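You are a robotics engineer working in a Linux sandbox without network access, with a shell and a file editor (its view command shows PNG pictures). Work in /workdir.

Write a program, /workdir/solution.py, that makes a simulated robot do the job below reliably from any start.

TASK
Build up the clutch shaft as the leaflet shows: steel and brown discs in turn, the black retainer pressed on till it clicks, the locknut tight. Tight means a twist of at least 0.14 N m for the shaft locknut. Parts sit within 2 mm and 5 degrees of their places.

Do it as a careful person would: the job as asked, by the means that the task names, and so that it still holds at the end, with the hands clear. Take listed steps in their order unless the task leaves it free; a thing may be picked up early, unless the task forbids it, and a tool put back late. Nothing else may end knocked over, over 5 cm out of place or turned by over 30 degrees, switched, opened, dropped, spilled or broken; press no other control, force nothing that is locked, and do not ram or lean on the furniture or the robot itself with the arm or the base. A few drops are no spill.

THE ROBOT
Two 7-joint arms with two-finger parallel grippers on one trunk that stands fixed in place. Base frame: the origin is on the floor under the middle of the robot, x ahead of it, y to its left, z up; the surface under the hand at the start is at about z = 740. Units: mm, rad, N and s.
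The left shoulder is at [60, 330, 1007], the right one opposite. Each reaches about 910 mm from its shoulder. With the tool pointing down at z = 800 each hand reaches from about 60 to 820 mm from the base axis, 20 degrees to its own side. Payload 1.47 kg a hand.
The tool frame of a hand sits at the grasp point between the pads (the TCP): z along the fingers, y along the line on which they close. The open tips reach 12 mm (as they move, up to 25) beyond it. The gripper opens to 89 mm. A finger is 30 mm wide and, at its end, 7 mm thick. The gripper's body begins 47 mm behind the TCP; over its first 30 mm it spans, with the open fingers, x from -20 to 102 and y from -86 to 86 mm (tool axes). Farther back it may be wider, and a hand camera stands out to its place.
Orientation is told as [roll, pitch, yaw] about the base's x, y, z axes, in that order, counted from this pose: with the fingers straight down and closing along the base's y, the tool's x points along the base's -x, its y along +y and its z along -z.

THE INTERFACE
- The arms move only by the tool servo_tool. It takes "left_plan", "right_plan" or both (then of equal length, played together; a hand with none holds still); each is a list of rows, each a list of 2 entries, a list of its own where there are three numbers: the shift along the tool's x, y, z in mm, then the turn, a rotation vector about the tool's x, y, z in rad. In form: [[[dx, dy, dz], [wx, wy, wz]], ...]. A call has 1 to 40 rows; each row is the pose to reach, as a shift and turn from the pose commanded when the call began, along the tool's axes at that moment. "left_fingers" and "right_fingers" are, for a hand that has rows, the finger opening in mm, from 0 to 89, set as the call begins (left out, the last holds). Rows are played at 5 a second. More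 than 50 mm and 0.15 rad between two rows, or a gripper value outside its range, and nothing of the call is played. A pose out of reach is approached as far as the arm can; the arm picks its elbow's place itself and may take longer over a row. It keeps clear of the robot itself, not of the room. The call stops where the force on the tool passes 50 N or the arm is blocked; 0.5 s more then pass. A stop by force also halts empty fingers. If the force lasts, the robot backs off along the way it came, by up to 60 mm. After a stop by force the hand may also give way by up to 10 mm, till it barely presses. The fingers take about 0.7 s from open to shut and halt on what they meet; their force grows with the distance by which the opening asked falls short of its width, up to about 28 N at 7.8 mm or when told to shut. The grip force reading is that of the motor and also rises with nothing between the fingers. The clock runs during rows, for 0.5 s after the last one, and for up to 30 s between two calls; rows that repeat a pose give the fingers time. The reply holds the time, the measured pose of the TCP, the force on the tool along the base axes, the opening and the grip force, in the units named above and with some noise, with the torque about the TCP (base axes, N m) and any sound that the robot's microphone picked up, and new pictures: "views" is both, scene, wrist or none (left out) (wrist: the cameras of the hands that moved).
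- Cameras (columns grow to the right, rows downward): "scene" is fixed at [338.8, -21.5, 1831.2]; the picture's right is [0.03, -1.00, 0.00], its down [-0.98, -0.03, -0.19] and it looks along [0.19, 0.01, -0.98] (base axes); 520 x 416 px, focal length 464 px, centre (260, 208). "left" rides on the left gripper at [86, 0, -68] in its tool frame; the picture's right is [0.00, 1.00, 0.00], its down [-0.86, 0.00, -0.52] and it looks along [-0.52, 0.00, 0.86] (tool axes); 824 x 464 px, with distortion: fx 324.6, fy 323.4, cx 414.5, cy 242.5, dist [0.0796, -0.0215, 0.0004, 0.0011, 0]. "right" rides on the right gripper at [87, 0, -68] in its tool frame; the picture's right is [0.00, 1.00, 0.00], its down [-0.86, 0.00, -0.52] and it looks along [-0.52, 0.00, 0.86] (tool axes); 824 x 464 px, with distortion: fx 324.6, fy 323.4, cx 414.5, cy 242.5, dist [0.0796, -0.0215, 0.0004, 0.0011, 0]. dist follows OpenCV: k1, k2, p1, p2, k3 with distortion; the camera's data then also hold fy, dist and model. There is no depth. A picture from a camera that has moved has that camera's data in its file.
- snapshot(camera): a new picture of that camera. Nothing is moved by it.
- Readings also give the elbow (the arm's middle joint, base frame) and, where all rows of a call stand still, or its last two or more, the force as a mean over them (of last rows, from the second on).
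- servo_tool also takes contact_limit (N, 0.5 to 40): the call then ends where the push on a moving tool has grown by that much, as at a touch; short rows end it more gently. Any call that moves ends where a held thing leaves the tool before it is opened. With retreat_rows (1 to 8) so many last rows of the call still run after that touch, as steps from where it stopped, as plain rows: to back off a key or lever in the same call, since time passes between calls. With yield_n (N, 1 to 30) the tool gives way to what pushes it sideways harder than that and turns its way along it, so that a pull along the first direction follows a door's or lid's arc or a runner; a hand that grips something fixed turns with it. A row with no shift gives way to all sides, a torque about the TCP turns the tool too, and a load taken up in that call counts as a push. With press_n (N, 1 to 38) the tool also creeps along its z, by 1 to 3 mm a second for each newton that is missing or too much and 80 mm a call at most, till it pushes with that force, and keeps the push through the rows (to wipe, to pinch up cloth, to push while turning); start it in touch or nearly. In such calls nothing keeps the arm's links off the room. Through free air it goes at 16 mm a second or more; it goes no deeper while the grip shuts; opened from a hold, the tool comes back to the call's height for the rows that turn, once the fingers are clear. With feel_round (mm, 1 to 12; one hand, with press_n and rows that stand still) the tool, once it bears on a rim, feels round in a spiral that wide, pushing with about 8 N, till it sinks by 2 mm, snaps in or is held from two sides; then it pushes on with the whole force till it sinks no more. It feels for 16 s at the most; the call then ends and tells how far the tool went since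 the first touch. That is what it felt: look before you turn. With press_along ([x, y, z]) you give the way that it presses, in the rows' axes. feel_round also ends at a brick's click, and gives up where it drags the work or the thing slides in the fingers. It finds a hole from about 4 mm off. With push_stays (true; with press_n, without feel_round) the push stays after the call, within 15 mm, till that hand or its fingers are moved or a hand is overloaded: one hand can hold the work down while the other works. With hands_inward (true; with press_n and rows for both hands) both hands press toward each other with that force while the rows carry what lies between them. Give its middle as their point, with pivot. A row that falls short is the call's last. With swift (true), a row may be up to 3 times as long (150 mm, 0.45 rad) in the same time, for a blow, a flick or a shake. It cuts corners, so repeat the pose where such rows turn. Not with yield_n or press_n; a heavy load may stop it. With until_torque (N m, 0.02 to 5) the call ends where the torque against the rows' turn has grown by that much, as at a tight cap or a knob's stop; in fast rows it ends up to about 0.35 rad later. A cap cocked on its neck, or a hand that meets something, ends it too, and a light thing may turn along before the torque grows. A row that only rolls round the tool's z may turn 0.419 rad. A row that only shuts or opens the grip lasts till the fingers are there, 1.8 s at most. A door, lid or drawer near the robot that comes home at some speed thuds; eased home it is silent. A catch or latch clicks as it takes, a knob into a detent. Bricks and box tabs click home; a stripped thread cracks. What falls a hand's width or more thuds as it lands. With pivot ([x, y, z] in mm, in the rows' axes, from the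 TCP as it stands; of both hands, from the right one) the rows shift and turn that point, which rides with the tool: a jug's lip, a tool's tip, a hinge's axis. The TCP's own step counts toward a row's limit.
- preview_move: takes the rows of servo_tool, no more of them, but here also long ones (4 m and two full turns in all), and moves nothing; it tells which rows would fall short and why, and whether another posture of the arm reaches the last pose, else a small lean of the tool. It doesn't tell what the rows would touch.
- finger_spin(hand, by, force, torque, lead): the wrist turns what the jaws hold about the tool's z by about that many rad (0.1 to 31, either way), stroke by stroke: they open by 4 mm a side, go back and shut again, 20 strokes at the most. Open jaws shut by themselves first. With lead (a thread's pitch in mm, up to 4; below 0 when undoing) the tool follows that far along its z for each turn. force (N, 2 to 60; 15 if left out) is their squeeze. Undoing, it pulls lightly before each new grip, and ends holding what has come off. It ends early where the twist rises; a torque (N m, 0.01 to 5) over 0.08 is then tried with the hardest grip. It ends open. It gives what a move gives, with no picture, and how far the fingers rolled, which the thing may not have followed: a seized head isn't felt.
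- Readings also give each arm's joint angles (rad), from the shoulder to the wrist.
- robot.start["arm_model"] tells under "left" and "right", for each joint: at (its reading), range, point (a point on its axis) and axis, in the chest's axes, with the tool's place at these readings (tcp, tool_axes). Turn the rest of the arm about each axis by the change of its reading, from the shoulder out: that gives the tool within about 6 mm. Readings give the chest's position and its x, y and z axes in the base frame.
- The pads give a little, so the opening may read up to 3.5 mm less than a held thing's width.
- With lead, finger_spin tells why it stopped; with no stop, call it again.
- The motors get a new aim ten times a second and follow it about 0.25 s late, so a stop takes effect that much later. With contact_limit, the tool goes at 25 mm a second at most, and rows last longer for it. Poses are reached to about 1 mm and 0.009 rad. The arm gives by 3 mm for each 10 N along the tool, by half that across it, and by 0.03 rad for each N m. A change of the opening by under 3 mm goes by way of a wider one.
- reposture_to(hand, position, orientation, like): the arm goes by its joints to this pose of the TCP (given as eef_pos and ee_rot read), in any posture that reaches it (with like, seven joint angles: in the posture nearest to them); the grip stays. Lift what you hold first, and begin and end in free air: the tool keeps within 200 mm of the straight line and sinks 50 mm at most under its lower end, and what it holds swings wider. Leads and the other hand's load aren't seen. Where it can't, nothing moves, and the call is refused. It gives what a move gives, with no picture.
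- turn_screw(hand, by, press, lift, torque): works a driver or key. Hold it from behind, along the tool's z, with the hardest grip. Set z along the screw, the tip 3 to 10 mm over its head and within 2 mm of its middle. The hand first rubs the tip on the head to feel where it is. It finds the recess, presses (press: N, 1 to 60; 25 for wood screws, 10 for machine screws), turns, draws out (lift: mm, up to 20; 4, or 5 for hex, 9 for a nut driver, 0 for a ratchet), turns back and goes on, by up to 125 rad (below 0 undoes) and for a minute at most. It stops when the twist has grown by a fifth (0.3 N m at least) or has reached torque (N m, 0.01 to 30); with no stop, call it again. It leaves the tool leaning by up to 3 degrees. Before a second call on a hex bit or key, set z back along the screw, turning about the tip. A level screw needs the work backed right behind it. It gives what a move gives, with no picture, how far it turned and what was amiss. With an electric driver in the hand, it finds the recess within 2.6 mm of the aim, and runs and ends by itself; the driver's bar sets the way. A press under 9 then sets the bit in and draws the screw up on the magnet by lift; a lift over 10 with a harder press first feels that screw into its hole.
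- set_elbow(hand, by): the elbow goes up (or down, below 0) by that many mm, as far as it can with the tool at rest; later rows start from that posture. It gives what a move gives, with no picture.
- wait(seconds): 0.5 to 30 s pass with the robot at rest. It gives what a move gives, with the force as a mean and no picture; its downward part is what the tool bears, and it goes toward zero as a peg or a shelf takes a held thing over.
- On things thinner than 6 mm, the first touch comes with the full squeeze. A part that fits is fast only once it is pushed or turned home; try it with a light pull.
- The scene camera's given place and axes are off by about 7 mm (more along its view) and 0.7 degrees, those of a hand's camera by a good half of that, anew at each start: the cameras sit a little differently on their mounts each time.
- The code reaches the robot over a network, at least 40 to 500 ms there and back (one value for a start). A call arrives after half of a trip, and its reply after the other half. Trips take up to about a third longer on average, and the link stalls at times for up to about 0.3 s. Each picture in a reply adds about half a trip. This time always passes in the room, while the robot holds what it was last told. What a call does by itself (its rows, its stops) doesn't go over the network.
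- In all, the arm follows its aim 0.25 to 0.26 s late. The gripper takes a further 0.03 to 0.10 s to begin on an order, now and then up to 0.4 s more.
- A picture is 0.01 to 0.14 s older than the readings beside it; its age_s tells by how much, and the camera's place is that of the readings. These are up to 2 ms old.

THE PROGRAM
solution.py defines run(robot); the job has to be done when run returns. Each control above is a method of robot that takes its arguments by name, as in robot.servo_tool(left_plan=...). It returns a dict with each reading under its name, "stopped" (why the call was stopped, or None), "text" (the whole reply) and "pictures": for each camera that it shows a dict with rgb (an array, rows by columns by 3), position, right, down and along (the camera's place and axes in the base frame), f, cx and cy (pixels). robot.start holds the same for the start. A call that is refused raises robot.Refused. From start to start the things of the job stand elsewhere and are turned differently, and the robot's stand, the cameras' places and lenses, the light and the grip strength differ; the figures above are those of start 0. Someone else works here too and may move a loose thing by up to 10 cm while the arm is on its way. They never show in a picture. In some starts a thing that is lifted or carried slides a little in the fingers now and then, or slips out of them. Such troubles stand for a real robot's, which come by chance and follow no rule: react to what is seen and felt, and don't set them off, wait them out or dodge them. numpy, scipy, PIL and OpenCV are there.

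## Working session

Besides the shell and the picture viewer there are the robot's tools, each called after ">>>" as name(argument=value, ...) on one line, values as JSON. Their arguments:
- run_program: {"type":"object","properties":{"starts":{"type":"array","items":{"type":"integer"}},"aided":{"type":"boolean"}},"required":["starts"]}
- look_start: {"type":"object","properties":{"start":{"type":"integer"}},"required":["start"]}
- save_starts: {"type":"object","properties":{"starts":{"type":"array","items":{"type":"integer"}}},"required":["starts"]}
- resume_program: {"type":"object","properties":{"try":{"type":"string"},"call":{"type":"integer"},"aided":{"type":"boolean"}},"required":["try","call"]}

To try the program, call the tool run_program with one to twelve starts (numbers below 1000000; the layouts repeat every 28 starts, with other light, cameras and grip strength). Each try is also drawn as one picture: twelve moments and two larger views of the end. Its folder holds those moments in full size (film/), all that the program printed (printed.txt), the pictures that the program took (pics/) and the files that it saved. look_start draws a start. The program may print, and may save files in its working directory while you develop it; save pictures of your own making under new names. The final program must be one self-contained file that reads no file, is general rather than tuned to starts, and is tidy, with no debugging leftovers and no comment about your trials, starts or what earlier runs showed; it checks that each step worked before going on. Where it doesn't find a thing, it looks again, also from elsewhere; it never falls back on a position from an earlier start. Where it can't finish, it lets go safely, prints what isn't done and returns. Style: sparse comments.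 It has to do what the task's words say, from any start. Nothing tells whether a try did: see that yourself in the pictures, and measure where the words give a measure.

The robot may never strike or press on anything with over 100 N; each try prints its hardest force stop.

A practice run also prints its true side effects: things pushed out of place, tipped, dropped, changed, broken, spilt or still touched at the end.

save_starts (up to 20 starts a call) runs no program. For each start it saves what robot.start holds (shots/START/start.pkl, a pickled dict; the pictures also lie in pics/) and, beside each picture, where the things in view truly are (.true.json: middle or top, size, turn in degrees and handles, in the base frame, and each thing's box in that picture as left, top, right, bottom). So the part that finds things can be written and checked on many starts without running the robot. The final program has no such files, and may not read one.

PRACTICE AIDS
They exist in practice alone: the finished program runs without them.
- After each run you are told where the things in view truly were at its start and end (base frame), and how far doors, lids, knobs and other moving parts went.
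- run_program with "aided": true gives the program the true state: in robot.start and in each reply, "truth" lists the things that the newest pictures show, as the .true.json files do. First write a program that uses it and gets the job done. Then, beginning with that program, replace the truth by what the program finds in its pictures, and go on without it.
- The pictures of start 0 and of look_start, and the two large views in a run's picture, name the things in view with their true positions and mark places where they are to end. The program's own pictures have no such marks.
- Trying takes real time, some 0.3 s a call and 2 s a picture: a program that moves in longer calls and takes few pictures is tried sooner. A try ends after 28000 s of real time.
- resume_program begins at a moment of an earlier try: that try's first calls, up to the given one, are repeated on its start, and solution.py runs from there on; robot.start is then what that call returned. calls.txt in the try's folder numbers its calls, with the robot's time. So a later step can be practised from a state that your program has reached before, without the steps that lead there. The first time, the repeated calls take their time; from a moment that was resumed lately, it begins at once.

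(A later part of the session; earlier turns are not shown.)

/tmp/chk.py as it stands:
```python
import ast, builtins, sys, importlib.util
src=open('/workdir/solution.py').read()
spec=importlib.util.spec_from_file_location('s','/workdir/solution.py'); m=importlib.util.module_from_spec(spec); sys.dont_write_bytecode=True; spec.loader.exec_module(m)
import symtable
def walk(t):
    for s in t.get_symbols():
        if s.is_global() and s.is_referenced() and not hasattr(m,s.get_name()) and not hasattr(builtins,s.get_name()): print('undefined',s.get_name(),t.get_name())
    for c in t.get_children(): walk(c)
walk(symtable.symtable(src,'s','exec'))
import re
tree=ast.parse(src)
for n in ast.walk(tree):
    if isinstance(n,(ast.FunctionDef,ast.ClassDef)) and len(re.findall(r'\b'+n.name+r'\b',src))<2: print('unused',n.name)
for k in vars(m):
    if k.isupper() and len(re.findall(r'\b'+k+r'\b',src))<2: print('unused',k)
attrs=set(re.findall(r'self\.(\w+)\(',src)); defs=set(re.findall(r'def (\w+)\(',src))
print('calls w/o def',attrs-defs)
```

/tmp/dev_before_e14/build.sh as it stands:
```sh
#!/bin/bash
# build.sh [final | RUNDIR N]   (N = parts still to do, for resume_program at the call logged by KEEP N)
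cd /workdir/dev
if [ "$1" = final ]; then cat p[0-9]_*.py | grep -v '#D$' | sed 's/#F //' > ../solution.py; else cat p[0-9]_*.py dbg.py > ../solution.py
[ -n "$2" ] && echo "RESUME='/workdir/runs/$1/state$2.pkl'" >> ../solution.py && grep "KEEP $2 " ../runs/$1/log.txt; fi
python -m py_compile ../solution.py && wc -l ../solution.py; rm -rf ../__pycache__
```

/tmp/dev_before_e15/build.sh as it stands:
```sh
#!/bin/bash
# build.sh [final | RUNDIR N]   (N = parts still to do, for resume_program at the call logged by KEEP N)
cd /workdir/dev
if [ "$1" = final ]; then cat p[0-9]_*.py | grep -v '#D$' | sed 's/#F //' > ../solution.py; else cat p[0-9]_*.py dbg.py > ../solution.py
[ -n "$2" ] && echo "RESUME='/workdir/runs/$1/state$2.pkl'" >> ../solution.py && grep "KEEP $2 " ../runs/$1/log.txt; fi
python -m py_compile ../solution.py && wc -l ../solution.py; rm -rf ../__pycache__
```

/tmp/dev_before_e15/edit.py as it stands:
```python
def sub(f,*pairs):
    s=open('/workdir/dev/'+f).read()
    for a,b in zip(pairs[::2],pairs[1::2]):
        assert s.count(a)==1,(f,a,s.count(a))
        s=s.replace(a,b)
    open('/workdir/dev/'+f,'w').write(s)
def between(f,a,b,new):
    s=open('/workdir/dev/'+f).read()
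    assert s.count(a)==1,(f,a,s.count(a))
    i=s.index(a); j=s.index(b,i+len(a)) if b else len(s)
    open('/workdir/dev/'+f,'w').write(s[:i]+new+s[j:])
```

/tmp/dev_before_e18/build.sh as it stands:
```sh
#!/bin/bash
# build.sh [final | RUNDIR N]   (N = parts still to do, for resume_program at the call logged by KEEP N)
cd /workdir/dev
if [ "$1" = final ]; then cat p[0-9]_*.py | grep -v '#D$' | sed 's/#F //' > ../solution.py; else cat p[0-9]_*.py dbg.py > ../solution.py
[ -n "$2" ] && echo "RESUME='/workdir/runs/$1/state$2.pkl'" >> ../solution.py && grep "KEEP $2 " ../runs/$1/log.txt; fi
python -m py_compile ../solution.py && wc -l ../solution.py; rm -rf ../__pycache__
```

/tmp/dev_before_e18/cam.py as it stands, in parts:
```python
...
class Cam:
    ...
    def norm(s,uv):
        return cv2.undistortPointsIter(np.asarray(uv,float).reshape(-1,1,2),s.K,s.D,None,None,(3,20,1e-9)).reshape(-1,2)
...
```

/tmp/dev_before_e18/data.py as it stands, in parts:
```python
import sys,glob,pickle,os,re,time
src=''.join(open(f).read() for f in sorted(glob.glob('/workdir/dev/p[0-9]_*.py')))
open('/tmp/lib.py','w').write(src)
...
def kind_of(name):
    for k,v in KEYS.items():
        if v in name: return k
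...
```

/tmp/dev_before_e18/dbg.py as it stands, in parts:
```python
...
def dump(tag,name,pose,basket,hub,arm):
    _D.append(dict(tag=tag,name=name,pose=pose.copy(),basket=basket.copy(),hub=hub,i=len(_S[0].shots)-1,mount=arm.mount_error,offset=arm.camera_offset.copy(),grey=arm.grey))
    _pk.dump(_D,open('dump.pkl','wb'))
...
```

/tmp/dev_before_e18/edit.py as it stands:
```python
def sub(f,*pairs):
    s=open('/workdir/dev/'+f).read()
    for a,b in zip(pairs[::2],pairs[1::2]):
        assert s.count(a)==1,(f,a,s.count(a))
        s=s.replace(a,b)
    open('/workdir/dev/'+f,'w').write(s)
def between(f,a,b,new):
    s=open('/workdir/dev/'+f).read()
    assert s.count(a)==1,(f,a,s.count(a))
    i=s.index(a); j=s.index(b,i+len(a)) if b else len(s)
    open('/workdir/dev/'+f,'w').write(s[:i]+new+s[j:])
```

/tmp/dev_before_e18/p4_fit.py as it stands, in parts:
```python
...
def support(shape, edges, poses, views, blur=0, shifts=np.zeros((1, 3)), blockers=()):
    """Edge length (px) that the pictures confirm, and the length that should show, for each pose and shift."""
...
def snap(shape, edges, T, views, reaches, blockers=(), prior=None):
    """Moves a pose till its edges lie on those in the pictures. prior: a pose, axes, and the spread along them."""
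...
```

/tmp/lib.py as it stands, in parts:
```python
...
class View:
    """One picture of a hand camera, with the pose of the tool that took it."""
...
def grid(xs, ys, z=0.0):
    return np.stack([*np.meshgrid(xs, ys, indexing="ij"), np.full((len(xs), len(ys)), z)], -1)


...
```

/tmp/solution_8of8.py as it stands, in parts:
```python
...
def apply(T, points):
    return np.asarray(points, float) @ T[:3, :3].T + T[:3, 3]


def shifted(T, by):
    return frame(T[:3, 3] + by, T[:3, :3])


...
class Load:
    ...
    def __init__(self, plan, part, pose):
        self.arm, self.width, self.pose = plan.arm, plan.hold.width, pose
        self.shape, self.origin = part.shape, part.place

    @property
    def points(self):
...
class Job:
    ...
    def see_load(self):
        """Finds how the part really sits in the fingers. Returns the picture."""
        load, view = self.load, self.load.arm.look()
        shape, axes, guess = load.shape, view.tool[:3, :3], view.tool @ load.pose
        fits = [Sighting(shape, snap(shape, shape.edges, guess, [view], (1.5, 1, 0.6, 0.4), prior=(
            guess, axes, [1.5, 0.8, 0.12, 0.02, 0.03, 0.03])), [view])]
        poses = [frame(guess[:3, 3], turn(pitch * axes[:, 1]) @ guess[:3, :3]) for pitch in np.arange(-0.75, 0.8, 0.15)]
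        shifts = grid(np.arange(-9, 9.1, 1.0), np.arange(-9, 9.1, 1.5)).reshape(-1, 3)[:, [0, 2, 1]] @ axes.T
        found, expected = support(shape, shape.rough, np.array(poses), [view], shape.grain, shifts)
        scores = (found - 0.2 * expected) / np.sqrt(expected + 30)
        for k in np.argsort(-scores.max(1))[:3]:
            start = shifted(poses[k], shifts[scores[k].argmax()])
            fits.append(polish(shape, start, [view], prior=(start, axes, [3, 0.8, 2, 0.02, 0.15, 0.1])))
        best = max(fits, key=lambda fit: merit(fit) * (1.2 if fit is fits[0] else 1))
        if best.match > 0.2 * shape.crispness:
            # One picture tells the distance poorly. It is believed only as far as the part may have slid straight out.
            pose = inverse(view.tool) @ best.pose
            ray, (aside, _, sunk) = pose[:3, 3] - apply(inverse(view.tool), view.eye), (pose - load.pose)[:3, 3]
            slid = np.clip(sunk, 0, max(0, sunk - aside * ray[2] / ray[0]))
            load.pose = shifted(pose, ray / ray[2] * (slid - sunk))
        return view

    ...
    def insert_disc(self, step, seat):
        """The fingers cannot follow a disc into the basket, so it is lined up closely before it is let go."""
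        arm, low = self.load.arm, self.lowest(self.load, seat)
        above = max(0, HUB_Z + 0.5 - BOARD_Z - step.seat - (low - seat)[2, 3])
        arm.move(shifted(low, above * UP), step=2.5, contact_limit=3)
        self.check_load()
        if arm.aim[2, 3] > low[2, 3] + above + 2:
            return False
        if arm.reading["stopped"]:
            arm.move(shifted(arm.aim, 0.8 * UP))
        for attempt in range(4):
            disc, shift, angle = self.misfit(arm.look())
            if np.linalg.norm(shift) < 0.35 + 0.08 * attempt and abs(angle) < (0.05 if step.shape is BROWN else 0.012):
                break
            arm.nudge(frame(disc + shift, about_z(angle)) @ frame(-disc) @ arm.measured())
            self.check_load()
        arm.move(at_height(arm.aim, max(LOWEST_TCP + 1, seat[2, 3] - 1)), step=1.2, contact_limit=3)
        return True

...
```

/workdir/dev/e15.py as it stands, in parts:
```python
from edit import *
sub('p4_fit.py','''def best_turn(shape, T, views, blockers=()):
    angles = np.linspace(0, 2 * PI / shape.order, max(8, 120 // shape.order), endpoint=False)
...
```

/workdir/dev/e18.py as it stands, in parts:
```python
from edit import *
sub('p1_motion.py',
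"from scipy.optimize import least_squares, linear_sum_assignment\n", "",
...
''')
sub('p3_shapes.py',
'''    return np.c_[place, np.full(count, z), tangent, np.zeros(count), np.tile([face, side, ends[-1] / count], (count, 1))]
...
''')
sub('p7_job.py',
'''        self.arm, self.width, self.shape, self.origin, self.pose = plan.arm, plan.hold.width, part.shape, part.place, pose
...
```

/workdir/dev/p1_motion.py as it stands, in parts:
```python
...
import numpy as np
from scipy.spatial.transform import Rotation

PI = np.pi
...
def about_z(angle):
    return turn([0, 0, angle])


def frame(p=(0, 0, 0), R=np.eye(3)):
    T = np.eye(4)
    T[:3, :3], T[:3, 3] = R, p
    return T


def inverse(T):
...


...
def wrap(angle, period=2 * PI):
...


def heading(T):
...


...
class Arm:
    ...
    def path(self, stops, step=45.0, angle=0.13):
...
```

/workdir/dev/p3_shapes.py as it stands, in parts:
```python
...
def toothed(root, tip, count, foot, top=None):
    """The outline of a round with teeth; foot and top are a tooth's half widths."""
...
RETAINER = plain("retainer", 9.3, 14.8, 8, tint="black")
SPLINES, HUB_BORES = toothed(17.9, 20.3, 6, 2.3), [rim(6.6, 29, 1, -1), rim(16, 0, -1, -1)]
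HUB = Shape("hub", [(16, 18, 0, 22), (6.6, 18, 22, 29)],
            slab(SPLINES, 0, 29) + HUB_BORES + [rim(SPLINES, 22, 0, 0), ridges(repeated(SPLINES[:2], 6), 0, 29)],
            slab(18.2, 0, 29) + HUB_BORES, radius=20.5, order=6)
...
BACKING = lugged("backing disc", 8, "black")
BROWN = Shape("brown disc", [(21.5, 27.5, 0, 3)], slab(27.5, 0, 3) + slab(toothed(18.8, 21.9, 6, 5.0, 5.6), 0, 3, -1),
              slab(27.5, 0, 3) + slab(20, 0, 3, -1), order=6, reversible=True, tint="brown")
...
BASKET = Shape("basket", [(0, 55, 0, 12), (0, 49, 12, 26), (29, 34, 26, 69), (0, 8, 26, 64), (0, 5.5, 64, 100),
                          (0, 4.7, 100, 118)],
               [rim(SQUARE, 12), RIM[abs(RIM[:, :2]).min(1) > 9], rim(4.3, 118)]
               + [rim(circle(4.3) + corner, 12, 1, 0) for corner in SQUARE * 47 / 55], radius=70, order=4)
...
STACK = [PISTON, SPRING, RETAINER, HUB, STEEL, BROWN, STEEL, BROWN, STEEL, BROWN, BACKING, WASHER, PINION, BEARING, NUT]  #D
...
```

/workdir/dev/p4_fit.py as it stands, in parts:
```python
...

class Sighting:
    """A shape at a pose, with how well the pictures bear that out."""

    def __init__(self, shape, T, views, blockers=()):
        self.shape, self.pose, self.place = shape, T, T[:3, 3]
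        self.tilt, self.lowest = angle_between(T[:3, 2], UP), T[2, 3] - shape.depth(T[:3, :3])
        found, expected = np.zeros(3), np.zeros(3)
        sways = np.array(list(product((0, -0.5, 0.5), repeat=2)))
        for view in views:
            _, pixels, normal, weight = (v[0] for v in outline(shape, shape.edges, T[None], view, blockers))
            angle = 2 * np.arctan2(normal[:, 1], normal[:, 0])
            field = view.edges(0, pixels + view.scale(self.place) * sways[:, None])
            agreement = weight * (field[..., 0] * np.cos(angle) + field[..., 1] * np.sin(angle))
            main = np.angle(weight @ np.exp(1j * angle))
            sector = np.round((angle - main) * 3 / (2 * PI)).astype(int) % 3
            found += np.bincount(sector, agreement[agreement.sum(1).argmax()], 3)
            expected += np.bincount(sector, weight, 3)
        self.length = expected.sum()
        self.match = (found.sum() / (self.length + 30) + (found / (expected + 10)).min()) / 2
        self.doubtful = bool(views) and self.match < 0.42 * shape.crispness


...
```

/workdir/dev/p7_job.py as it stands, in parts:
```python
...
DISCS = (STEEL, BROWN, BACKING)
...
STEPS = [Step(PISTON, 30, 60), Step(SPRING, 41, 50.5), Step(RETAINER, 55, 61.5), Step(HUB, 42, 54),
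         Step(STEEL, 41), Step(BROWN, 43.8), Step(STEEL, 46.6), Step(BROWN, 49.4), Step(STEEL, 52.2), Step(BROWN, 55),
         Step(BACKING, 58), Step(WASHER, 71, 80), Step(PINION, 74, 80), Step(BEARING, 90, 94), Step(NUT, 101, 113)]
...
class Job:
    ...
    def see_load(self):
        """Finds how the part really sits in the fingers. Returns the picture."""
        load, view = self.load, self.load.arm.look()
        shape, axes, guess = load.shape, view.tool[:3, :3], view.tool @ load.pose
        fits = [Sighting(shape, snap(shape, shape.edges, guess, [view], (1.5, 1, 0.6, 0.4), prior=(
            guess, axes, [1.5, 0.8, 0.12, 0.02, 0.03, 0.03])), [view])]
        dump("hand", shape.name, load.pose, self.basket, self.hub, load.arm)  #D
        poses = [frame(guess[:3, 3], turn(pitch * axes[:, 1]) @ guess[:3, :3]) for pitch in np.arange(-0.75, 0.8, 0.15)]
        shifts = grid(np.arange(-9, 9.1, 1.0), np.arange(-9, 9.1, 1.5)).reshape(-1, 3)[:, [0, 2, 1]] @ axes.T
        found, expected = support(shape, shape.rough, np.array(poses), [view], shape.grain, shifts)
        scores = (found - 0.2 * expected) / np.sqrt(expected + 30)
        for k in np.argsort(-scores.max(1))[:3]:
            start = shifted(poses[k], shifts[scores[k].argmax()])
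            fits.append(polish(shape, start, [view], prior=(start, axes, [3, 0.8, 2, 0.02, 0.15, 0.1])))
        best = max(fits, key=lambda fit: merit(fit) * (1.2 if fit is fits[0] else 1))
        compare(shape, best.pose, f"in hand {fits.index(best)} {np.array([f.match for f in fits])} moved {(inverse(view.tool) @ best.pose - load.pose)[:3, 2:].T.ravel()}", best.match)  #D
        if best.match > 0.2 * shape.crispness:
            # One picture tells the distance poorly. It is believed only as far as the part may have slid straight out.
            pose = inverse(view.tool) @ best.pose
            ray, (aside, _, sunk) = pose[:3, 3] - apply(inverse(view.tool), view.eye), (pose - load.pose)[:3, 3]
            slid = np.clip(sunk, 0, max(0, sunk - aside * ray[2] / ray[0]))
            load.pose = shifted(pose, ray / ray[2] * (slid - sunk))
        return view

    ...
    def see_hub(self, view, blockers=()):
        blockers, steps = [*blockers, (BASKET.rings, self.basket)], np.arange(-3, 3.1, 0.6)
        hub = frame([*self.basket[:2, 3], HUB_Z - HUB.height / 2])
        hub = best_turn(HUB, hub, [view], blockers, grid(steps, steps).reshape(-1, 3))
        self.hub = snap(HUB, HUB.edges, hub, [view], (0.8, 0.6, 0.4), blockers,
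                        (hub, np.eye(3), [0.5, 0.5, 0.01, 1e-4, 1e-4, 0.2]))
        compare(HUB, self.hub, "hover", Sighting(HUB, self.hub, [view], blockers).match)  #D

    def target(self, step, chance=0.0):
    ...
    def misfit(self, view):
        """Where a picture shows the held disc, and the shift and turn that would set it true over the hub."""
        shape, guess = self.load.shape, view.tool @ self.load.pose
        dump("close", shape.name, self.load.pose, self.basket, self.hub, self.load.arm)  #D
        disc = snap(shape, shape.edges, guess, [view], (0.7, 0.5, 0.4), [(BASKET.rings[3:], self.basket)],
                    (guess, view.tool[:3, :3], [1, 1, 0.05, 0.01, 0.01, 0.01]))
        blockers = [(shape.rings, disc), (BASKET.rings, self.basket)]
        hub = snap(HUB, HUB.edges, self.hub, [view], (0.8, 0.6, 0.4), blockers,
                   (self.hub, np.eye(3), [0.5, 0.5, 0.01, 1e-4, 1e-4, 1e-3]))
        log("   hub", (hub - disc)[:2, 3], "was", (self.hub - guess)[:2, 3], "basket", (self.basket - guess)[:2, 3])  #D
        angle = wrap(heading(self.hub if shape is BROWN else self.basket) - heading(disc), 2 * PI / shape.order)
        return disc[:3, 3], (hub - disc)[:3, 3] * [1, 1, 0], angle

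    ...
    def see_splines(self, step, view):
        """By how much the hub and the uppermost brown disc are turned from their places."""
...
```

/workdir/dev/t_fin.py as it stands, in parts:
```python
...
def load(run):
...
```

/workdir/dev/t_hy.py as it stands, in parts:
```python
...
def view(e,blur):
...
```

View /workdir/dev/m.png

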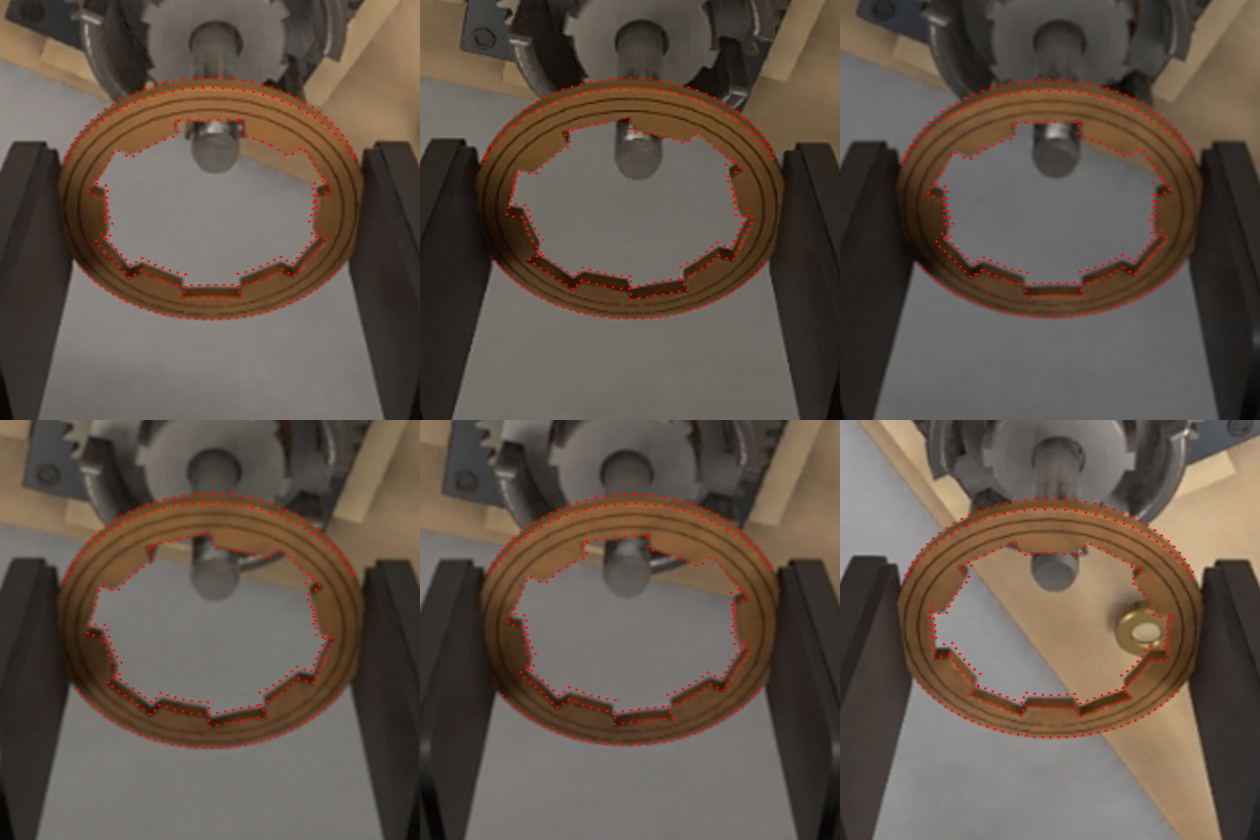

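```bash
cd /workdir/dev; cat > t_hy5.py <<'EOF'
from data import *
import data; data.compare=data.dump=data.log=lambda *a:None
from types import SimpleNamespace as NS
R={}
def add(k,*x): R.setdefault(k,[]).append(x)
def dy(T,t,shape): return np.degrees(wrap(heading(T)-np.radians(t['yaw']),2*PI/shape.order))
for d in sorted(glob.glob('/workdir/runs/029_*')+glob.glob('/workdir/runs/03[37]_*')):
    if not os.path.exists(d+'/dump.pkl'): continue
    S=pickle.load(open(d+'/shots.pkl','rb')); D=pickle.load(open(d+'/dump.pkl','rb'))
    job=Job.__new__(Job)
    for e in D:
        if e['i']>=len(S): continue
        x=S[e['i']]; shape=[s for s in STACK if s.name==e['name']][0]
        if not shape.order: continue
        p=dict(x['pic']); p['rgb']=cv2.imdecode(p['rgb'],1)
        v=View(p,x['read'][x['cam']+'_grip_width'],e['mount'],e['offset'],e['grey']); guess=v.tool@e['pose']
        ts=[t for t in x['truth'] or [] if kind_of(t['name'])==kind_of(shape.name) and 'size' in t and np.linalg.norm(t['centre']-guess[:3,3])<9]
        if not ts: continue
        t=min(ts,key=lambda t:np.linalg.norm(t['centre']-guess[:3,3])); h=[t for t in x['truth'] if 'hub' in t['name']]
        job.basket=e['basket']
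        if e['tag']=='close':
            disc,shift,angle=job.misfit(v)
            ref=h[0]['yaw'] if shape is BROWN else -90
            add('close '+shape.name,np.degrees(wrap(angle-np.radians(ref-t['yaw']),2*PI/shape.order)),*(shift[:2]-(np.array(h[0]['centre'])-t['centre'])[:2]))
        else:
            job.load=NS(shape=shape,pose=e['pose'].copy(),arm=NS(look=lambda:v)); job.hub=e['hub']; job.see_load(); T=v.tool@job.load.pose
            add('hand '+shape.name,dy(T,t,shape),*(T[:2,3]-t['centre'][:2]))
            if shape in DISCS:
                job.see_hub(v,[(shape.rings,T)]); add('hover hub',dy(job.hub,h[0],HUB),*(job.hub[:2,3]-h[0]['centre'][:2]))
SET=pickle.load(open('/tmp/hubset.pkl','rb'))
for e in SET[:73]:
    p=dict(e['pic']); p['rgb']=cv2.imdecode(p['rgb'],1); v=View(p,89,e['mount'],e['offset'],e['grey']); job.basket=e['basket']
    step=min(STEPS[5:10:2],key=lambda s:abs(BOARD_Z+s.seat+1.5-e['top']['centre'][2])); hub,disc=job.see_splines(step,v)
    add('seated hub/disc',np.degrees(wrap(hub-np.radians(e['hub']['yaw']+90),PI/3)),np.degrees(wrap(disc-np.radians(e['top']['yaw']+90),PI/3)))
for k in sorted(R):
    x=np.array(R[k]); print(k.ljust(20),len(x),'mean',x.mean(0),'sd',x.std(0),'max',abs(x).max(0))
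EOF
echo OLD; python t_hy5.py
cat > e19.py <<'EOF'
from edit import *
sub('p1_motion.py',"from scipy.spatial.transform","from scipy.ndimage import gaussian_filter1d\nfrom scipy.spatial.transform")
sub('p3_shapes.py',"toothed(17.9, 20.3, 6, 2.3)","toothed(17.9, 20.3, 6, 3.0, 2.6)","toothed(18.8, 21.9, 6, 5.0, 5.6)","toothed(18.8, 21.9, 6, 6.1, 5.5)")
sub('p4_fit.py','''class Sighting:''','''def fine_turn(shape, T, view, blockers=()):
    """The turn at which all teeth agree best together; a fit to single edges tends to cling to one flank."""
    if not shape.order:
        return T
    poses = np.array([T @ frame(R=about_z(angle)) for angle in np.radians(np.arange(-9, 9.1, 0.5))])
    steps = np.arange(-1, 1.1, 0.25)
    found, _ = support(shape, shape.edges, poses, [view], 0.4, grid(steps, steps).reshape(-1, 3), blockers)
    return poses[gaussian_filter1d(found.max(1), 3, mode="nearest").argmax()]


class Sighting:''')
sub('p7_job.py','''            pose = inverse(view.tool) @ best.pose
''','''            pose = inverse(view.tool) @ fine_turn(shape, best.pose, view)
''',
'''        self.hub = snap(HUB, HUB.edges, hub, [view], (0.8, 0.6, 0.4), blockers,
                        (hub, np.eye(3), [0.5, 0.5, 0.01, 1e-4, 1e-4, 0.2]))
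''','''        hub = snap(HUB, HUB.edges, hub, [view], (0.8, 0.6, 0.4), blockers,
                   (hub, np.eye(3), [0.5, 0.5, 0.01, 1e-4, 1e-4, 0.2]))
        self.hub = fine_turn(HUB, hub, view, blockers)
''',
'''        disc = snap(shape, shape.edges, guess, [view], (0.7, 0.5, 0.4), [(BASKET.rings[3:], self.basket)],
                    (guess, view.tool[:3, :3], [1, 1, 0.05, 0.01, 0.01, 0.01]))
''','''        shaft = [(BASKET.rings[3:], self.basket)]
        disc = snap(shape, shape.edges, guess, [view], (0.7, 0.5, 0.4), shaft,
                    (guess, view.tool[:3, :3], [1, 1, 0.05, 0.01, 0.01, 0.01]))
        disc = fine_turn(shape, disc, view, shaft)
''')
EOF
cp -r /workdir/dev /tmp/dev_before_e19; python e19.py; echo NEW; python t_hy5.py
```

```text
OLD
close backing disc   31 mean [-0.27  0.23  0.03] sd [0.55 0.42 0.49] max [1.43 1.06 1.06]
close brown disc     97 mean [-0.87 -0.11 -0.02] sd [2.23 0.47 0.39] max [8.29 1.22 0.9 ]
close steel disc     81 mean [0.01 0.15 0.19] sd [0.52 0.43 0.58] max [1.12 1.22 2.91]
hand backing disc    11 mean [ 0.28 -0.22  0.11] sd [0.46 0.4  0.46] max [0.89 0.9  0.8 ]
hand brown disc      34 mean [ 0.72 -0.   -0.4 ] sd [2.11 0.64 0.45] max [6.86 1.39 1.25]
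hand hub             17 mean [-0.75 -0.22 -0.1 ] sd [0.78 0.73 0.62] max [2.7  1.61 1.66]
hand locknut         13 mean [-0.69 -0.05 -0.13] sd [8.95 0.72 0.52] max [24.08  1.17  1.02]
hand pinion          12 mean [ 0.29  0.17 -0.43] sd [0.47 0.48 0.44] max [1.72 0.85 0.93]
hand steel disc      34 mean [ 0.22 -0.18  0.15] sd [0.65 0.54 0.73] max [1.19 1.08 2.83]
hover hub            79 mean [-0.02  0.2  -0.09] sd [1.15 0.46 0.44] max [3.37 1.55 1.03]
seated hub/disc      73 mean [-0.51 -0.53] sd [1.12 0.99] max [2.56 2.87]
NEW
close backing disc   31 mean [-0.13  0.19  0.08] sd [0.43 0.4  0.5 ] max [0.8  0.9  1.13]
close brown disc     97 mean [ 0.49 -0.09 -0.04] sd [0.51 0.49 0.39] max [1.63 1.33 0.95]
close steel disc     81 mean [0.04 0.14 0.25] sd [0.37 0.42 0.54] max [0.8  1.2  2.85]
hand backing disc    11 mean [ 0.01 -0.22  0.11] sd [0.45 0.4  0.46] max [0.74 0.9  0.8 ]
hand brown disc      34 mean [-0.2  -0.04 -0.4 ] sd [0.38 0.62 0.45] max [0.98 1.44 1.25]
hand hub             17 mean [-0.23 -0.16 -0.12] sd [0.64 0.66 0.52] max [2.41 1.39 1.06]
hand locknut         13 mean [-2.53 -0.05 -0.13] sd [7.81 0.72 0.52] max [23.58  1.17  1.02]
hand pinion          12 mean [ 0.21  0.17 -0.43] sd [0.38 0.48 0.44] max [1.22 0.85 0.93]
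hand steel disc      34 mean [ 0.08 -0.18  0.15] sd [0.38 0.54 0.73] max [0.7  1.08 2.83]
hover hub            79 mean [ 0.24  0.17 -0.08] sd [0.42 0.45 0.45] max [1.41 1.54 1.09]
seated hub/disc      73 mean [ 0.07 -0.51] sd [0.39 0.98] max [0.85 2.82]
```

```bash
cd /workdir/dev; sed -i "s#^            add('hand '+shape.name,dy(T,t,shape),\*(T\[:2,3\]-t\['centre'\]\[:2\]))#&\n            if np.linalg.norm(T[:2,3]-t['centre'][:2])>1.5: print(d[-11:],e['i'],shape.name,T[:3,3]-t['centre'],'guess',guess[:3,3]-t['centre'],'tool-frame',v.tool[:3,:3].T@(T[:3,3]-t['centre']),t['tilt'])#" t_hy5.py
cat >> t_hy5.py <<'EOF'
x=[]
for e in SET[:73]:
    p=dict(e['pic']); p['rgb']=cv2.imdecode(p['rgb'],1); v=View(p,89,e['mount'],e['offset'],e['grey']); job.basket=e['basket']
    step=min(STEPS[5:10:2],key=lambda s:abs(BOARD_Z+s.seat+1.5-e['top']['centre'][2])); hub,yaw=job.see_splines(step,v)
    bl=[(BASKET.rings,job.basket),(HUB.rings,job.hub)]
    disc=frame([*job.hub[:2,3],BOARD_Z+step.seat+1.5],about_z(yaw+heading(job.basket)-PI/2))
    disc=snap(BROWN,BROWN.edges,disc,[v],(1.2,.8,.5),bl,(disc,np.eye(3),[1,1,.01,1e-4,1e-4,.001]))
    x.append([step.seat,np.degrees(wrap(yaw-np.radians(e['top']['yaw']+90),PI/3)),dy(fine_turn(BROWN,disc,v,bl),e['top'],BROWN)])
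x=np.array(x)
for s in np.unique(x[:,0]): y=x[x[:,0]==s,1:]; print(s,len(y),y.mean(0),y.std(0),abs(y).max(0))
EOF
python t_hy5.py | grep -v "^close\|^hand\|^hover"
```

```text
033_start60 31 hub [-1.27 -1.06 -0.94] guess [-0.11 -0.22  0.16] tool-frame [-1.88  0.03 -0.27] 0
033_start60 44 brown disc [-1.44 -1.18  0.55] guess [-0.49 -0.51  0.55] tool-frame [-1.7   0.76 -0.55] 1
037_start76 87 steel disc [ 0.56 -2.83 -2.07] guess [-0.12 -0.84 -2.07] tool-frame [-2.84  0.55  2.06] 1
037_start77 82 brown disc [-0.84 -1.25 -0.18] guess [-0.01  0.28 -0.06] tool-frame [-1.49  0.27  0.08] 0
037_start77 95 brown disc [-1.04 -1.24  0.05] guess [-1.03 -0.63  0.14] tool-frame [-1.45  0.53 -0.47] 0
seated hub/disc      73 mean [ 0.07 -0.51] sd [0.39 0.98] max [0.85 2.82]
43.8 34 [-1.03 -0.18] [0.9 1.3] [2.82 4.13]
49.4 20 [-0.22 -0.01] [0.93 1.08] [2.04 2.2 ]
55.0 19 [0.11 0.09] [0.61 0.69] [1.25 1.64]
```

```bash
cd /workdir/dev; cat > t_hy6.py <<'EOF'
from data import *
import data; data.dump=data.log=lambda *a:None
from types import SimpleNamespace as NS
got=[]
data.compare=lambda shape,T,tag,m: got.append((T,tag,m))
for d in sorted(glob.glob('/workdir/runs/029_*')+glob.glob('/workdir/runs/03[37]_*')):
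    if not os.path.exists(d+'/dump.pkl'): continue
    S=pickle.load(open(d+'/shots.pkl','rb')); D=pickle.load(open(d+'/dump.pkl','rb'))
    job=Job.__new__(Job); out=[]
    for e in D:
        if e['i']>=len(S) or e['tag']!='hand': continue
        x=S[e['i']]; shape=[s for s in STACK if s.name==e['name']][0]
        if shape not in DISCS: continue
        p=dict(x['pic']); p['rgb']=cv2.imdecode(p['rgb'],1)
        v=View(p,x['read'][x['cam']+'_grip_width'],e['mount'],e['offset'],e['grey']); guess=v.tool@e['pose']
        ts=[t for t in x['truth'] or [] if kind_of(t['name'])==kind_of(shape.name) and 'size' in t and np.linalg.norm(t['centre']-guess[:3,3])<9]
        t=min(ts,key=lambda t:np.linalg.norm(t['centre']-guess[:3,3]))
        job.basket=e['basket']; job.hub=e['hub']; job.load=NS(shape=shape,pose=e['pose'].copy(),arm=NS(look=lambda:v)); job.see_load(); T=v.tool@job.load.pose
        free=snap(shape,shape.edges,T,[v],(1,.6,.4,.4,.4),prior=(T,v.tool[:3,:3],[3,.8,3,.02,.05,.005]))
        z=t['centre'][2]; out.append(f"{shape.name[:2]}{x['cam'][0]} g{guess[2,3]-z:+.1f} b{got[-1][0][2,3]-z:+.1f} f{free[2,3]-z:+.1f} n{T[2,3]-z:+.1f}")
    print(d[-11:],' | '.join(out))
EOF
python t_hy6.py; grep -n "pic 8[0-9] \|STEP steel\|MISHAP\|misfit\|in hand steel\|plan \|before steel\|close steel\|foot" ../runs/037_start76/log.txt | sed -n '/pic 80/,/pic 89/p' | cut -c1-220
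```

```text
029_start57 stl g-0.3 b-0.2 f-0.2 n-0.3 | brr g+0.2 b+0.3 f+0.8 n+0.2 | stl g-0.6 b-0.5 f-0.1 n-0.6 | brr g+0.1 b+0.1 f+0.2 n+0.1 | str g+0.3 b+0.3 f+0.5 n+0.2 | brr g-0.2 b-0.2 f+0.1 n-0.2 | bal g-0.5 b-0.6 f-0.9 n-0.5
029_start61 stl g-0.1 b+0.1 f+0.5 n-0.1 | brr g+0.4 b-0.0 f+0.2 n-0.0 | stl g+0.1 b+0.2 f+0.4 n+0.1 | brr g+0.3 b-0.1 f+0.2 n+0.3 | stl g-0.7 b-0.6 f-0.1 n-0.7 | brr g-0.5 b+0.3 f+0.5 n-0.6 | bal g-0.4 b-0.2 f+0.3 n-0.4
029_start68 stl g-0.7 b-0.6 f-0.1 n-0.7 | brr g-0.5 b-0.5 f-0.8 n-0.5 | stl g-0.4 b-0.3 f+0.1 n-0.4 | brr g+0.3 b+0.2 f+0.0 n+0.3 | str g+0.3 b+0.3 f+0.1 n+0.3 | brr g-0.8 b-0.8 f-1.0 n-0.8 | bal g+0.2 b+0.1 f+0.3 n+0.1
029_start71 stl g+0.1 b+0.1 f+0.5 n+0.1 | brr g-0.3 b-0.3 f-0.2 n-0.3 | stl g+0.2 b+0.4 f+0.7 n+0.2 | brr g-0.2 b-0.2 f-0.1 n-0.2 | stl g+0.3 b+0.4 f+0.8 n+0.3 | brr g-0.1 b-0.4 f+0.2 n-0.1 | bal g-0.2 b-0.1 f+0.1 n-0.2
033_start59 stl g-1.0 b-0.8 f-0.3 n-1.0 | brr g+0.1 b+0.1 f-0.2 n+0.1 | stl g-0.3 b-0.2 f+0.3 n-0.3 | brr g+0.0 b+0.0 f+0.2 n+0.0 | stl g+0.2 b+0.3 f+0.9 n+0.2 | brr g-1.0 b-0.9 f-0.3 n-1.0 | bal g+2.4 b+0.2 f+0.1 n+0.2
033_start60 stl g-0.1 b-0.0 f+0.2 n-0.1 | brr g+0.6 b+0.6 f+1.1 n+0.6
033_start78 stl g+0.3 b+0.2 f-0.1 n+0.2 | brr g-0.4 b-0.4 f-0.4 n-0.4 | stl g+0.4 b+0.3 f+0.3 n+0.3 | brr g+0.0 b+0.0 f-0.1 n+0.0 | stl g-0.1 b-0.1 f-0.4 n-0.1 | brr g+0.4 b+0.3 f-0.1 n+0.3 | bal g-0.5 b-0.5 f-0.6 n-0.5
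033_start83 stl g+0.2 b+0.1 f-0.1 n+0.1 | brr g+0.6 b+0.6 f+1.1 n+0.6 | stl g-0.7 b-0.7 f-0.8 n-0.7 | brr g-0.1 b-0.0 f+0.7 n-0.1 | stl g+0.3 b+0.4 f+0.3 n+0.4 | brr g+0.4 b+0.4 f+1.6 n+0.4 | bal g+0.2 b+0.2 f-0.1 n+0.2
037_start62 stl g-0.1 b-0.1 f-0.1 n-0.1 | brr g-0.7 b-1.1 f-0.7 n-1.1 | stl g+0.2 b+0.2 f+0.4 n+0.2 | brr g-0.1 b-0.1 f-0.0 n-0.1 | stl g+0.1 b+0.0 f+0.3 n-0.0 | brr g-1.3 b-1.3 f-0.7 n-1.3 | bal g-0.2 b-0.1 f-0.3 n-0.1
037_start76 stl g-0.3 b-0.3 f-0.2 n-0.3 | brr g+0.4 b+0.3 f+0.3 n+0.4 | stl g-0.4 b-0.3 f-0.0 n-0.4 | brr g+0.2 b+0.2 f+0.2 n+0.2 | str g-2.1 b-1.8 f-0.5 n-2.1 | brr g-0.1 b-0.1 f-0.3 n-0.1 | bal g-0.9 b-0.9 f-0.6 n-0.9
037_start77 stl g-0.1 b-0.0 f+0.1 n-0.1 | brr g+0.3 b+0.6 f+0.9 n+0.3 | stl g-0.1 b-0.1 f+0.0 n-0.1 | brr g-0.1 b+0.0 f+1.1 n-0.2 | stl g-0.3 b-0.3 f-0.0 n-0.4 | brr g+0.1 b+0.5 f+0.9 n+0.0 | bal g-0.7 b-0.7 f-0.9 n-0.7
037_start88 stl g-0.9 b-0.8 f-0.4 n-0.9 | brr g-0.4 b-0.4 f-0.2 n-0.4 | stl g+0.2 b+0.2 f+0.4 n+0.2 | brr g+0.3 b+0.1 f+0.4 n+0.3 | str g-0.2 b-0.2 f+0.1 n-0.3 | brr g-0.3 b-0.3 f-0.1 n-0.3 | bal g-0.3 b-0.3 f-1.0 n-0.3
603:      #536 pic 80 right
606:      #540 pic 81 right
609:      #544 pic 82 right
611:      #547 pic 83 right
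614:      #550 pic 84 right
616:      #553 pic 85 right
617:  close steel disc [706.09 -30.68 759.96] tilt 13 yaw 4 m 0.72 | err [-0.91  0.32 -1.04] true tilt 13 dyaw -0.6
618:  plan right 1.58 True 82.4 [ 0.    0.   -1.   -7.   -0.   16.34]
620:      #556 pic 86 right
621:  before steel disc [706.38 -30.84 759.85] tilt 13 yaw 4 m 0.62 | err [-0.62  0.16 -1.15] true tilt 13 dyaw -0.6
627:      #563 pic 87 right
633:      #567 pic 88 right
635:   misfit [-0.32  1.61] -0.2
638:      #570 pic 89 right
```

```bash
cd /workdir/dev; cmp /workdir/solution.py /tmp/solution_8of8.py && cp /workdir/solution.py /workdir/dev/solution_16of16.txt
cat > e20.py <<'EOF'
from edit import *
sub('p7_job.py',
'''        self.shape, self.origin = part.shape, part.place
''','''        self.shape, self.origin = part.shape, part.place
        self.depth_unsure = part.shape in DISCS and part.tilt > 0.1
''',
'''            # One picture tells the distance poorly. It is believed only as far as the part may have slid straight out.
            pose = inverse(view.tool) @ fine_turn(shape, best.pose, view)
            ray, (aside, _, sunk) = pose[:3, 3] - apply(inverse(view.tool), view.eye), (pose - load.pose)[:3, 3]
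            slid = np.clip(sunk, 0, max(0, sunk - aside * ray[2] / ray[0]))
            load.pose = shifted(pose, ray / ray[2] * (slid - sunk))
''','''            pose = fine_turn(shape, best.pose, view)
            if load.depth_unsure:
                loosely = (pose, axes, [3, 0.8, 3, 0.02, 0.05, 0.005])
                load.pose = inverse(view.tool) @ snap(shape, shape.edges, pose, [view], (1, 0.6, 0.4), prior=loosely)
                return view
            # One picture tells the distance poorly. It is believed only as far as the part may have slid straight out.
            pose = inverse(view.tool) @ pose
            ray, (aside, _, sunk) = pose[:3, 3] - apply(inverse(view.tool), view.eye), (pose - load.pose)[:3, 3]
            slid = np.clip(sunk, 0, max(0, sunk - aside * ray[2] / ray[0]))
            load.pose = shifted(pose, ray / ray[2] * (slid - sunk))
''',
'''            if np.linalg.norm(shift) < 0.35 + 0.08 * attempt and abs(angle) < (0.05 if step.shape is BROWN else 0.012):
''','''            if np.linalg.norm(shift) < 0.35 + 0.08 * attempt and abs(angle) < (0.03 if step.shape is BROWN else 0.012):
''')
EOF
python e20.py
sed -i "s#arm=NS(look=lambda:v))#arm=NS(look=lambda:v),depth_unsure=shape is STEEL and x['cam']=='right')#" t_hy5.py; python t_hy5.py | head -16
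cat t_survey.py | head -30; ls /workdir/runs | head -40 | tr '\n' ' '
```

```text
033_start60 31 hub [-1.27 -1.06 -0.94] guess [-0.11 -0.22  0.16] tool-frame [-1.88  0.03 -0.27] 0
033_start60 44 brown disc [-1.44 -1.18  0.55] guess [-0.49 -0.51  0.55] tool-frame [-1.7   0.76 -0.55] 1
037_start77 82 brown disc [-0.84 -1.25 -0.18] guess [-0.01  0.28 -0.06] tool-frame [-1.49  0.27  0.08] 0
037_start77 95 brown disc [-1.04 -1.24  0.05] guess [-1.03 -0.63  0.14] tool-frame [-1.45  0.53 -0.47] 0
close backing disc   31 mean [-0.13  0.19  0.08] sd [0.43 0.4  0.5 ] max [0.8  0.9  1.13]
close brown disc     97 mean [ 0.49 -0.09 -0.04] sd [0.51 0.49 0.39] max [1.63 1.33 0.95]
close steel disc     81 mean [0.04 0.13 0.21] sd [0.38 0.4  0.4 ] max [0.87 1.2  1.18]
hand backing disc    11 mean [ 0.01 -0.22  0.11] sd [0.45 0.4  0.46] max [0.74 0.9  0.8 ]
hand brown disc      34 mean [-0.2  -0.04 -0.4 ] sd [0.38 0.62 0.45] max [0.98 1.44 1.25]
hand hub             17 mean [-0.23 -0.16 -0.12] sd [0.64 0.66 0.52] max [2.41 1.39 1.06]
hand locknut         13 mean [-2.53 -0.05 -0.13] sd [7.81 0.72 0.52] max [23.58  1.17  1.02]
hand pinion          12 mean [ 0.21  0.17 -0.43] sd [0.38 0.48 0.44] max [1.22 0.85 0.93]
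hand steel disc      34 mean [ 0.1  -0.17  0.19] sd [0.41 0.51 0.57] max [0.88 1.08 1.2 ]
hover hub            79 mean [ 0.24  0.17 -0.08] sd [0.42 0.45 0.45] max [1.41 1.54 1.09]
seated hub/disc      73 mean [ 0.07 -0.51] sd [0.39 0.98] max [0.85 2.82]
43.8 34 [-1.03 -0.18] [0.9 1.3] [2.82 4.13]
from off import *
import off
def one(run):
    d=f'/workdir/runs/{run}'; S=pickle.load(open(d+'/shots.pkl','rb')); S=[x for x in S if x['tag']=='survey'] or S[:16]
    r=Fake(); r.start=pickle.load(open(f"/workdir/shots/{int(run.split('start')[1])%28}/start.pkl",'rb')); job=Job(r)
    for arm in job.arms:
        pics=iter([x for x in S if x['cam']==arm.name][:8])
        def look(arm=arm,pics=pics):
            x=next(pics); arm.reading=x['read']; r.snapshot=lambda camera:{'pictures':{camera:dict(x['pic'],rgb=cv2.imdecode(x['pic']['rgb'],1))}}
            return Arm.look(arm)
        arm.look=look; arm.move=lambda *a,**k:True; arm.reposture=lambda T:True
    off.compare=off.log=lambda *a:None
    t=time.process_time(); job.map_table(0); out=[]
    T={(t['name'],*t['centre']):t for x in S for t in x['truth'] or [] if 'size' in t}.values()
    left=list(STACK)
    for p in job.loose:
        left.remove(p.shape); t=min((t for t in T if KEY[p.shape.name] in t['name']),key=lambda t:np.linalg.norm(t['centre']-p.place))
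        e=np.linalg.norm(t['centre']-p.place); dt=abs(np.degrees(p.tilt)-t['tilt']); dt=min(dt,abs(180-np.degrees(p.tilt)-t['tilt'])) if p.shape.reversible else dt
        if e>3 or dt>10 or p.doubtful or p.shape is HUB: out.append(f"{p.shape.name} e{e:.0f} dt{dt:.0f} m{p.match:.2f}")
    print(run,out,'missing',[s.name for s in left],flush=True)
for run in sys.argv[1:]: one(run)
003_start0 004_start0 005_start0 006_start0 007_start2 008_start2 009_start2 010_start2 011_start21 011_start6 012_start0 012_start1 012_start12 012_start15 012_start20 012_start22 012_start26 012_start27 012_start3 012_start5 013_start2 014_start2 015_start0 015_start2 015_start3 016_start2 017_start0 017_start2 017_start3 018_start2 019_start2 020_start2 021_start3 022_start0 023_start0 024_start15 024_start21 024_start26 024_start6 025_start6 
```

```bash
cd /workdir/dev; (python t_survey.py 029_start57 029_start61 029_start68 029_start71 033_start59 033_start60 012_start1 012_start3 > /tmp/a.txt 2>&1 &  python t_survey.py 033_start78 033_start83 037_start62 037_start76 037_start77 037_start88 012_start5 012_start12 > /tmp/b.txt 2>&1; wait); cat /tmp/a.txt /tmp/b.txt; ./build.sh final; python /tmp/chk.py; awk 'length>120' ../solution.py
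```

```text
029_start57 ['hub e1 dt2 m0.49', 'pinion e1 dt1 m0.18'] missing []
029_start61 ['hub e1 dt1 m0.50'] missing []
029_start68 ['hub e1 dt1 m0.67'] missing []
029_start71 ['hub e2 dt132 m0.33'] missing []
033_start59 ['spring e4 dt11 m0.51', 'hub e2 dt1 m0.45'] missing []
033_start60 ['hub e1 dt2 m0.49'] missing []
012_start1 ['hub e1 dt2 m0.48', 'pinion e1 dt1 m0.21'] missing []
012_start3 ['hub e2 dt1 m0.50'] missing []
033_start78 ['hub e1 dt1 m0.61'] missing []
033_start83 ['hub e1 dt3 m0.46', 'spring e2 dt10 m0.54'] missing []
037_start62 ['hub e2 dt1 m0.61', 'locknut e2 dt11 m0.62'] missing []
037_start76 ['hub e0 dt1 m0.59'] missing ['bearing']
037_start77 ['hub e1 dt1 m0.63', 'locknut e0 dt13 m0.31'] missing []
037_start88 ['hub e1 dt2 m0.46'] missing []
012_start5 ['hub e2 dt1 m0.51'] missing []
012_start12 ['hub e1 dt1 m0.66'] missing []
2021 ../solution.py
undefined corner top
calls w/o def set()
```

```bash
cd /workdir; grep -m3 "found hub\|close hub" runs/029_start71/log.txt; grep "found bearing\|close bearing" runs/037_start76/log.txt; cd /tmp/dev_before_e19; sed -i 's#/workdir/dev/p\[#/tmp/dev_before_e19/p[#' off.py data.py; grep -n "glob" off.py | head -3; python t_survey.py 029_start71 037_start76
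```

```text
  found hub [ 787.44 -357.49  762.43] tilt 157 yaw -54 m 0.33 | err [-1.56  0.51  0.43] true tilt 25 dyaw 1.7
  close hub [ 788.12 -359.11  760.74] tilt 26 yaw 121 m 0.53 | err [-0.88 -1.11 -1.26] true tilt 25 dyaw -3.4
  close hub [555.67 122.27 764.4 ] tilt 2 yaw 165 m 0.63 | err [-0.33  1.27 -1.6 ] true tilt 0 dyaw -0.5
  found bearing [ 779.89 -404.84  753.75] tilt 45 yaw 90 m 0.57 | err [-0.11  0.16 -0.25] true tilt 41
  close bearing [ 779.6  -405.03  753.49] tilt 40 yaw 90 m 0.66 | err [-0.4  -0.03 -0.51] true tilt 41
  close bearing [514.53  21.47 756.68] tilt 2 yaw 0 m 0.69 | err [-0.47 -0.53 -0.32] true tilt 0
1:import sys,glob,pickle,os,re,time
2:src=''.join(open(f).read() for f in sorted(glob.glob('/tmp/dev_before_e19/p[0-9]_*.py')))
13:    job=Job(r); n=n or min(int(re.findall(r'state(\d+)',f)[0]) for f in glob.glob(d+'/state*.pkl'))
029_start71 ['hub e2 dt132 m0.33'] missing []
037_start76 ['hub e0 dt1 m0.55'] missing ['bearing']
```

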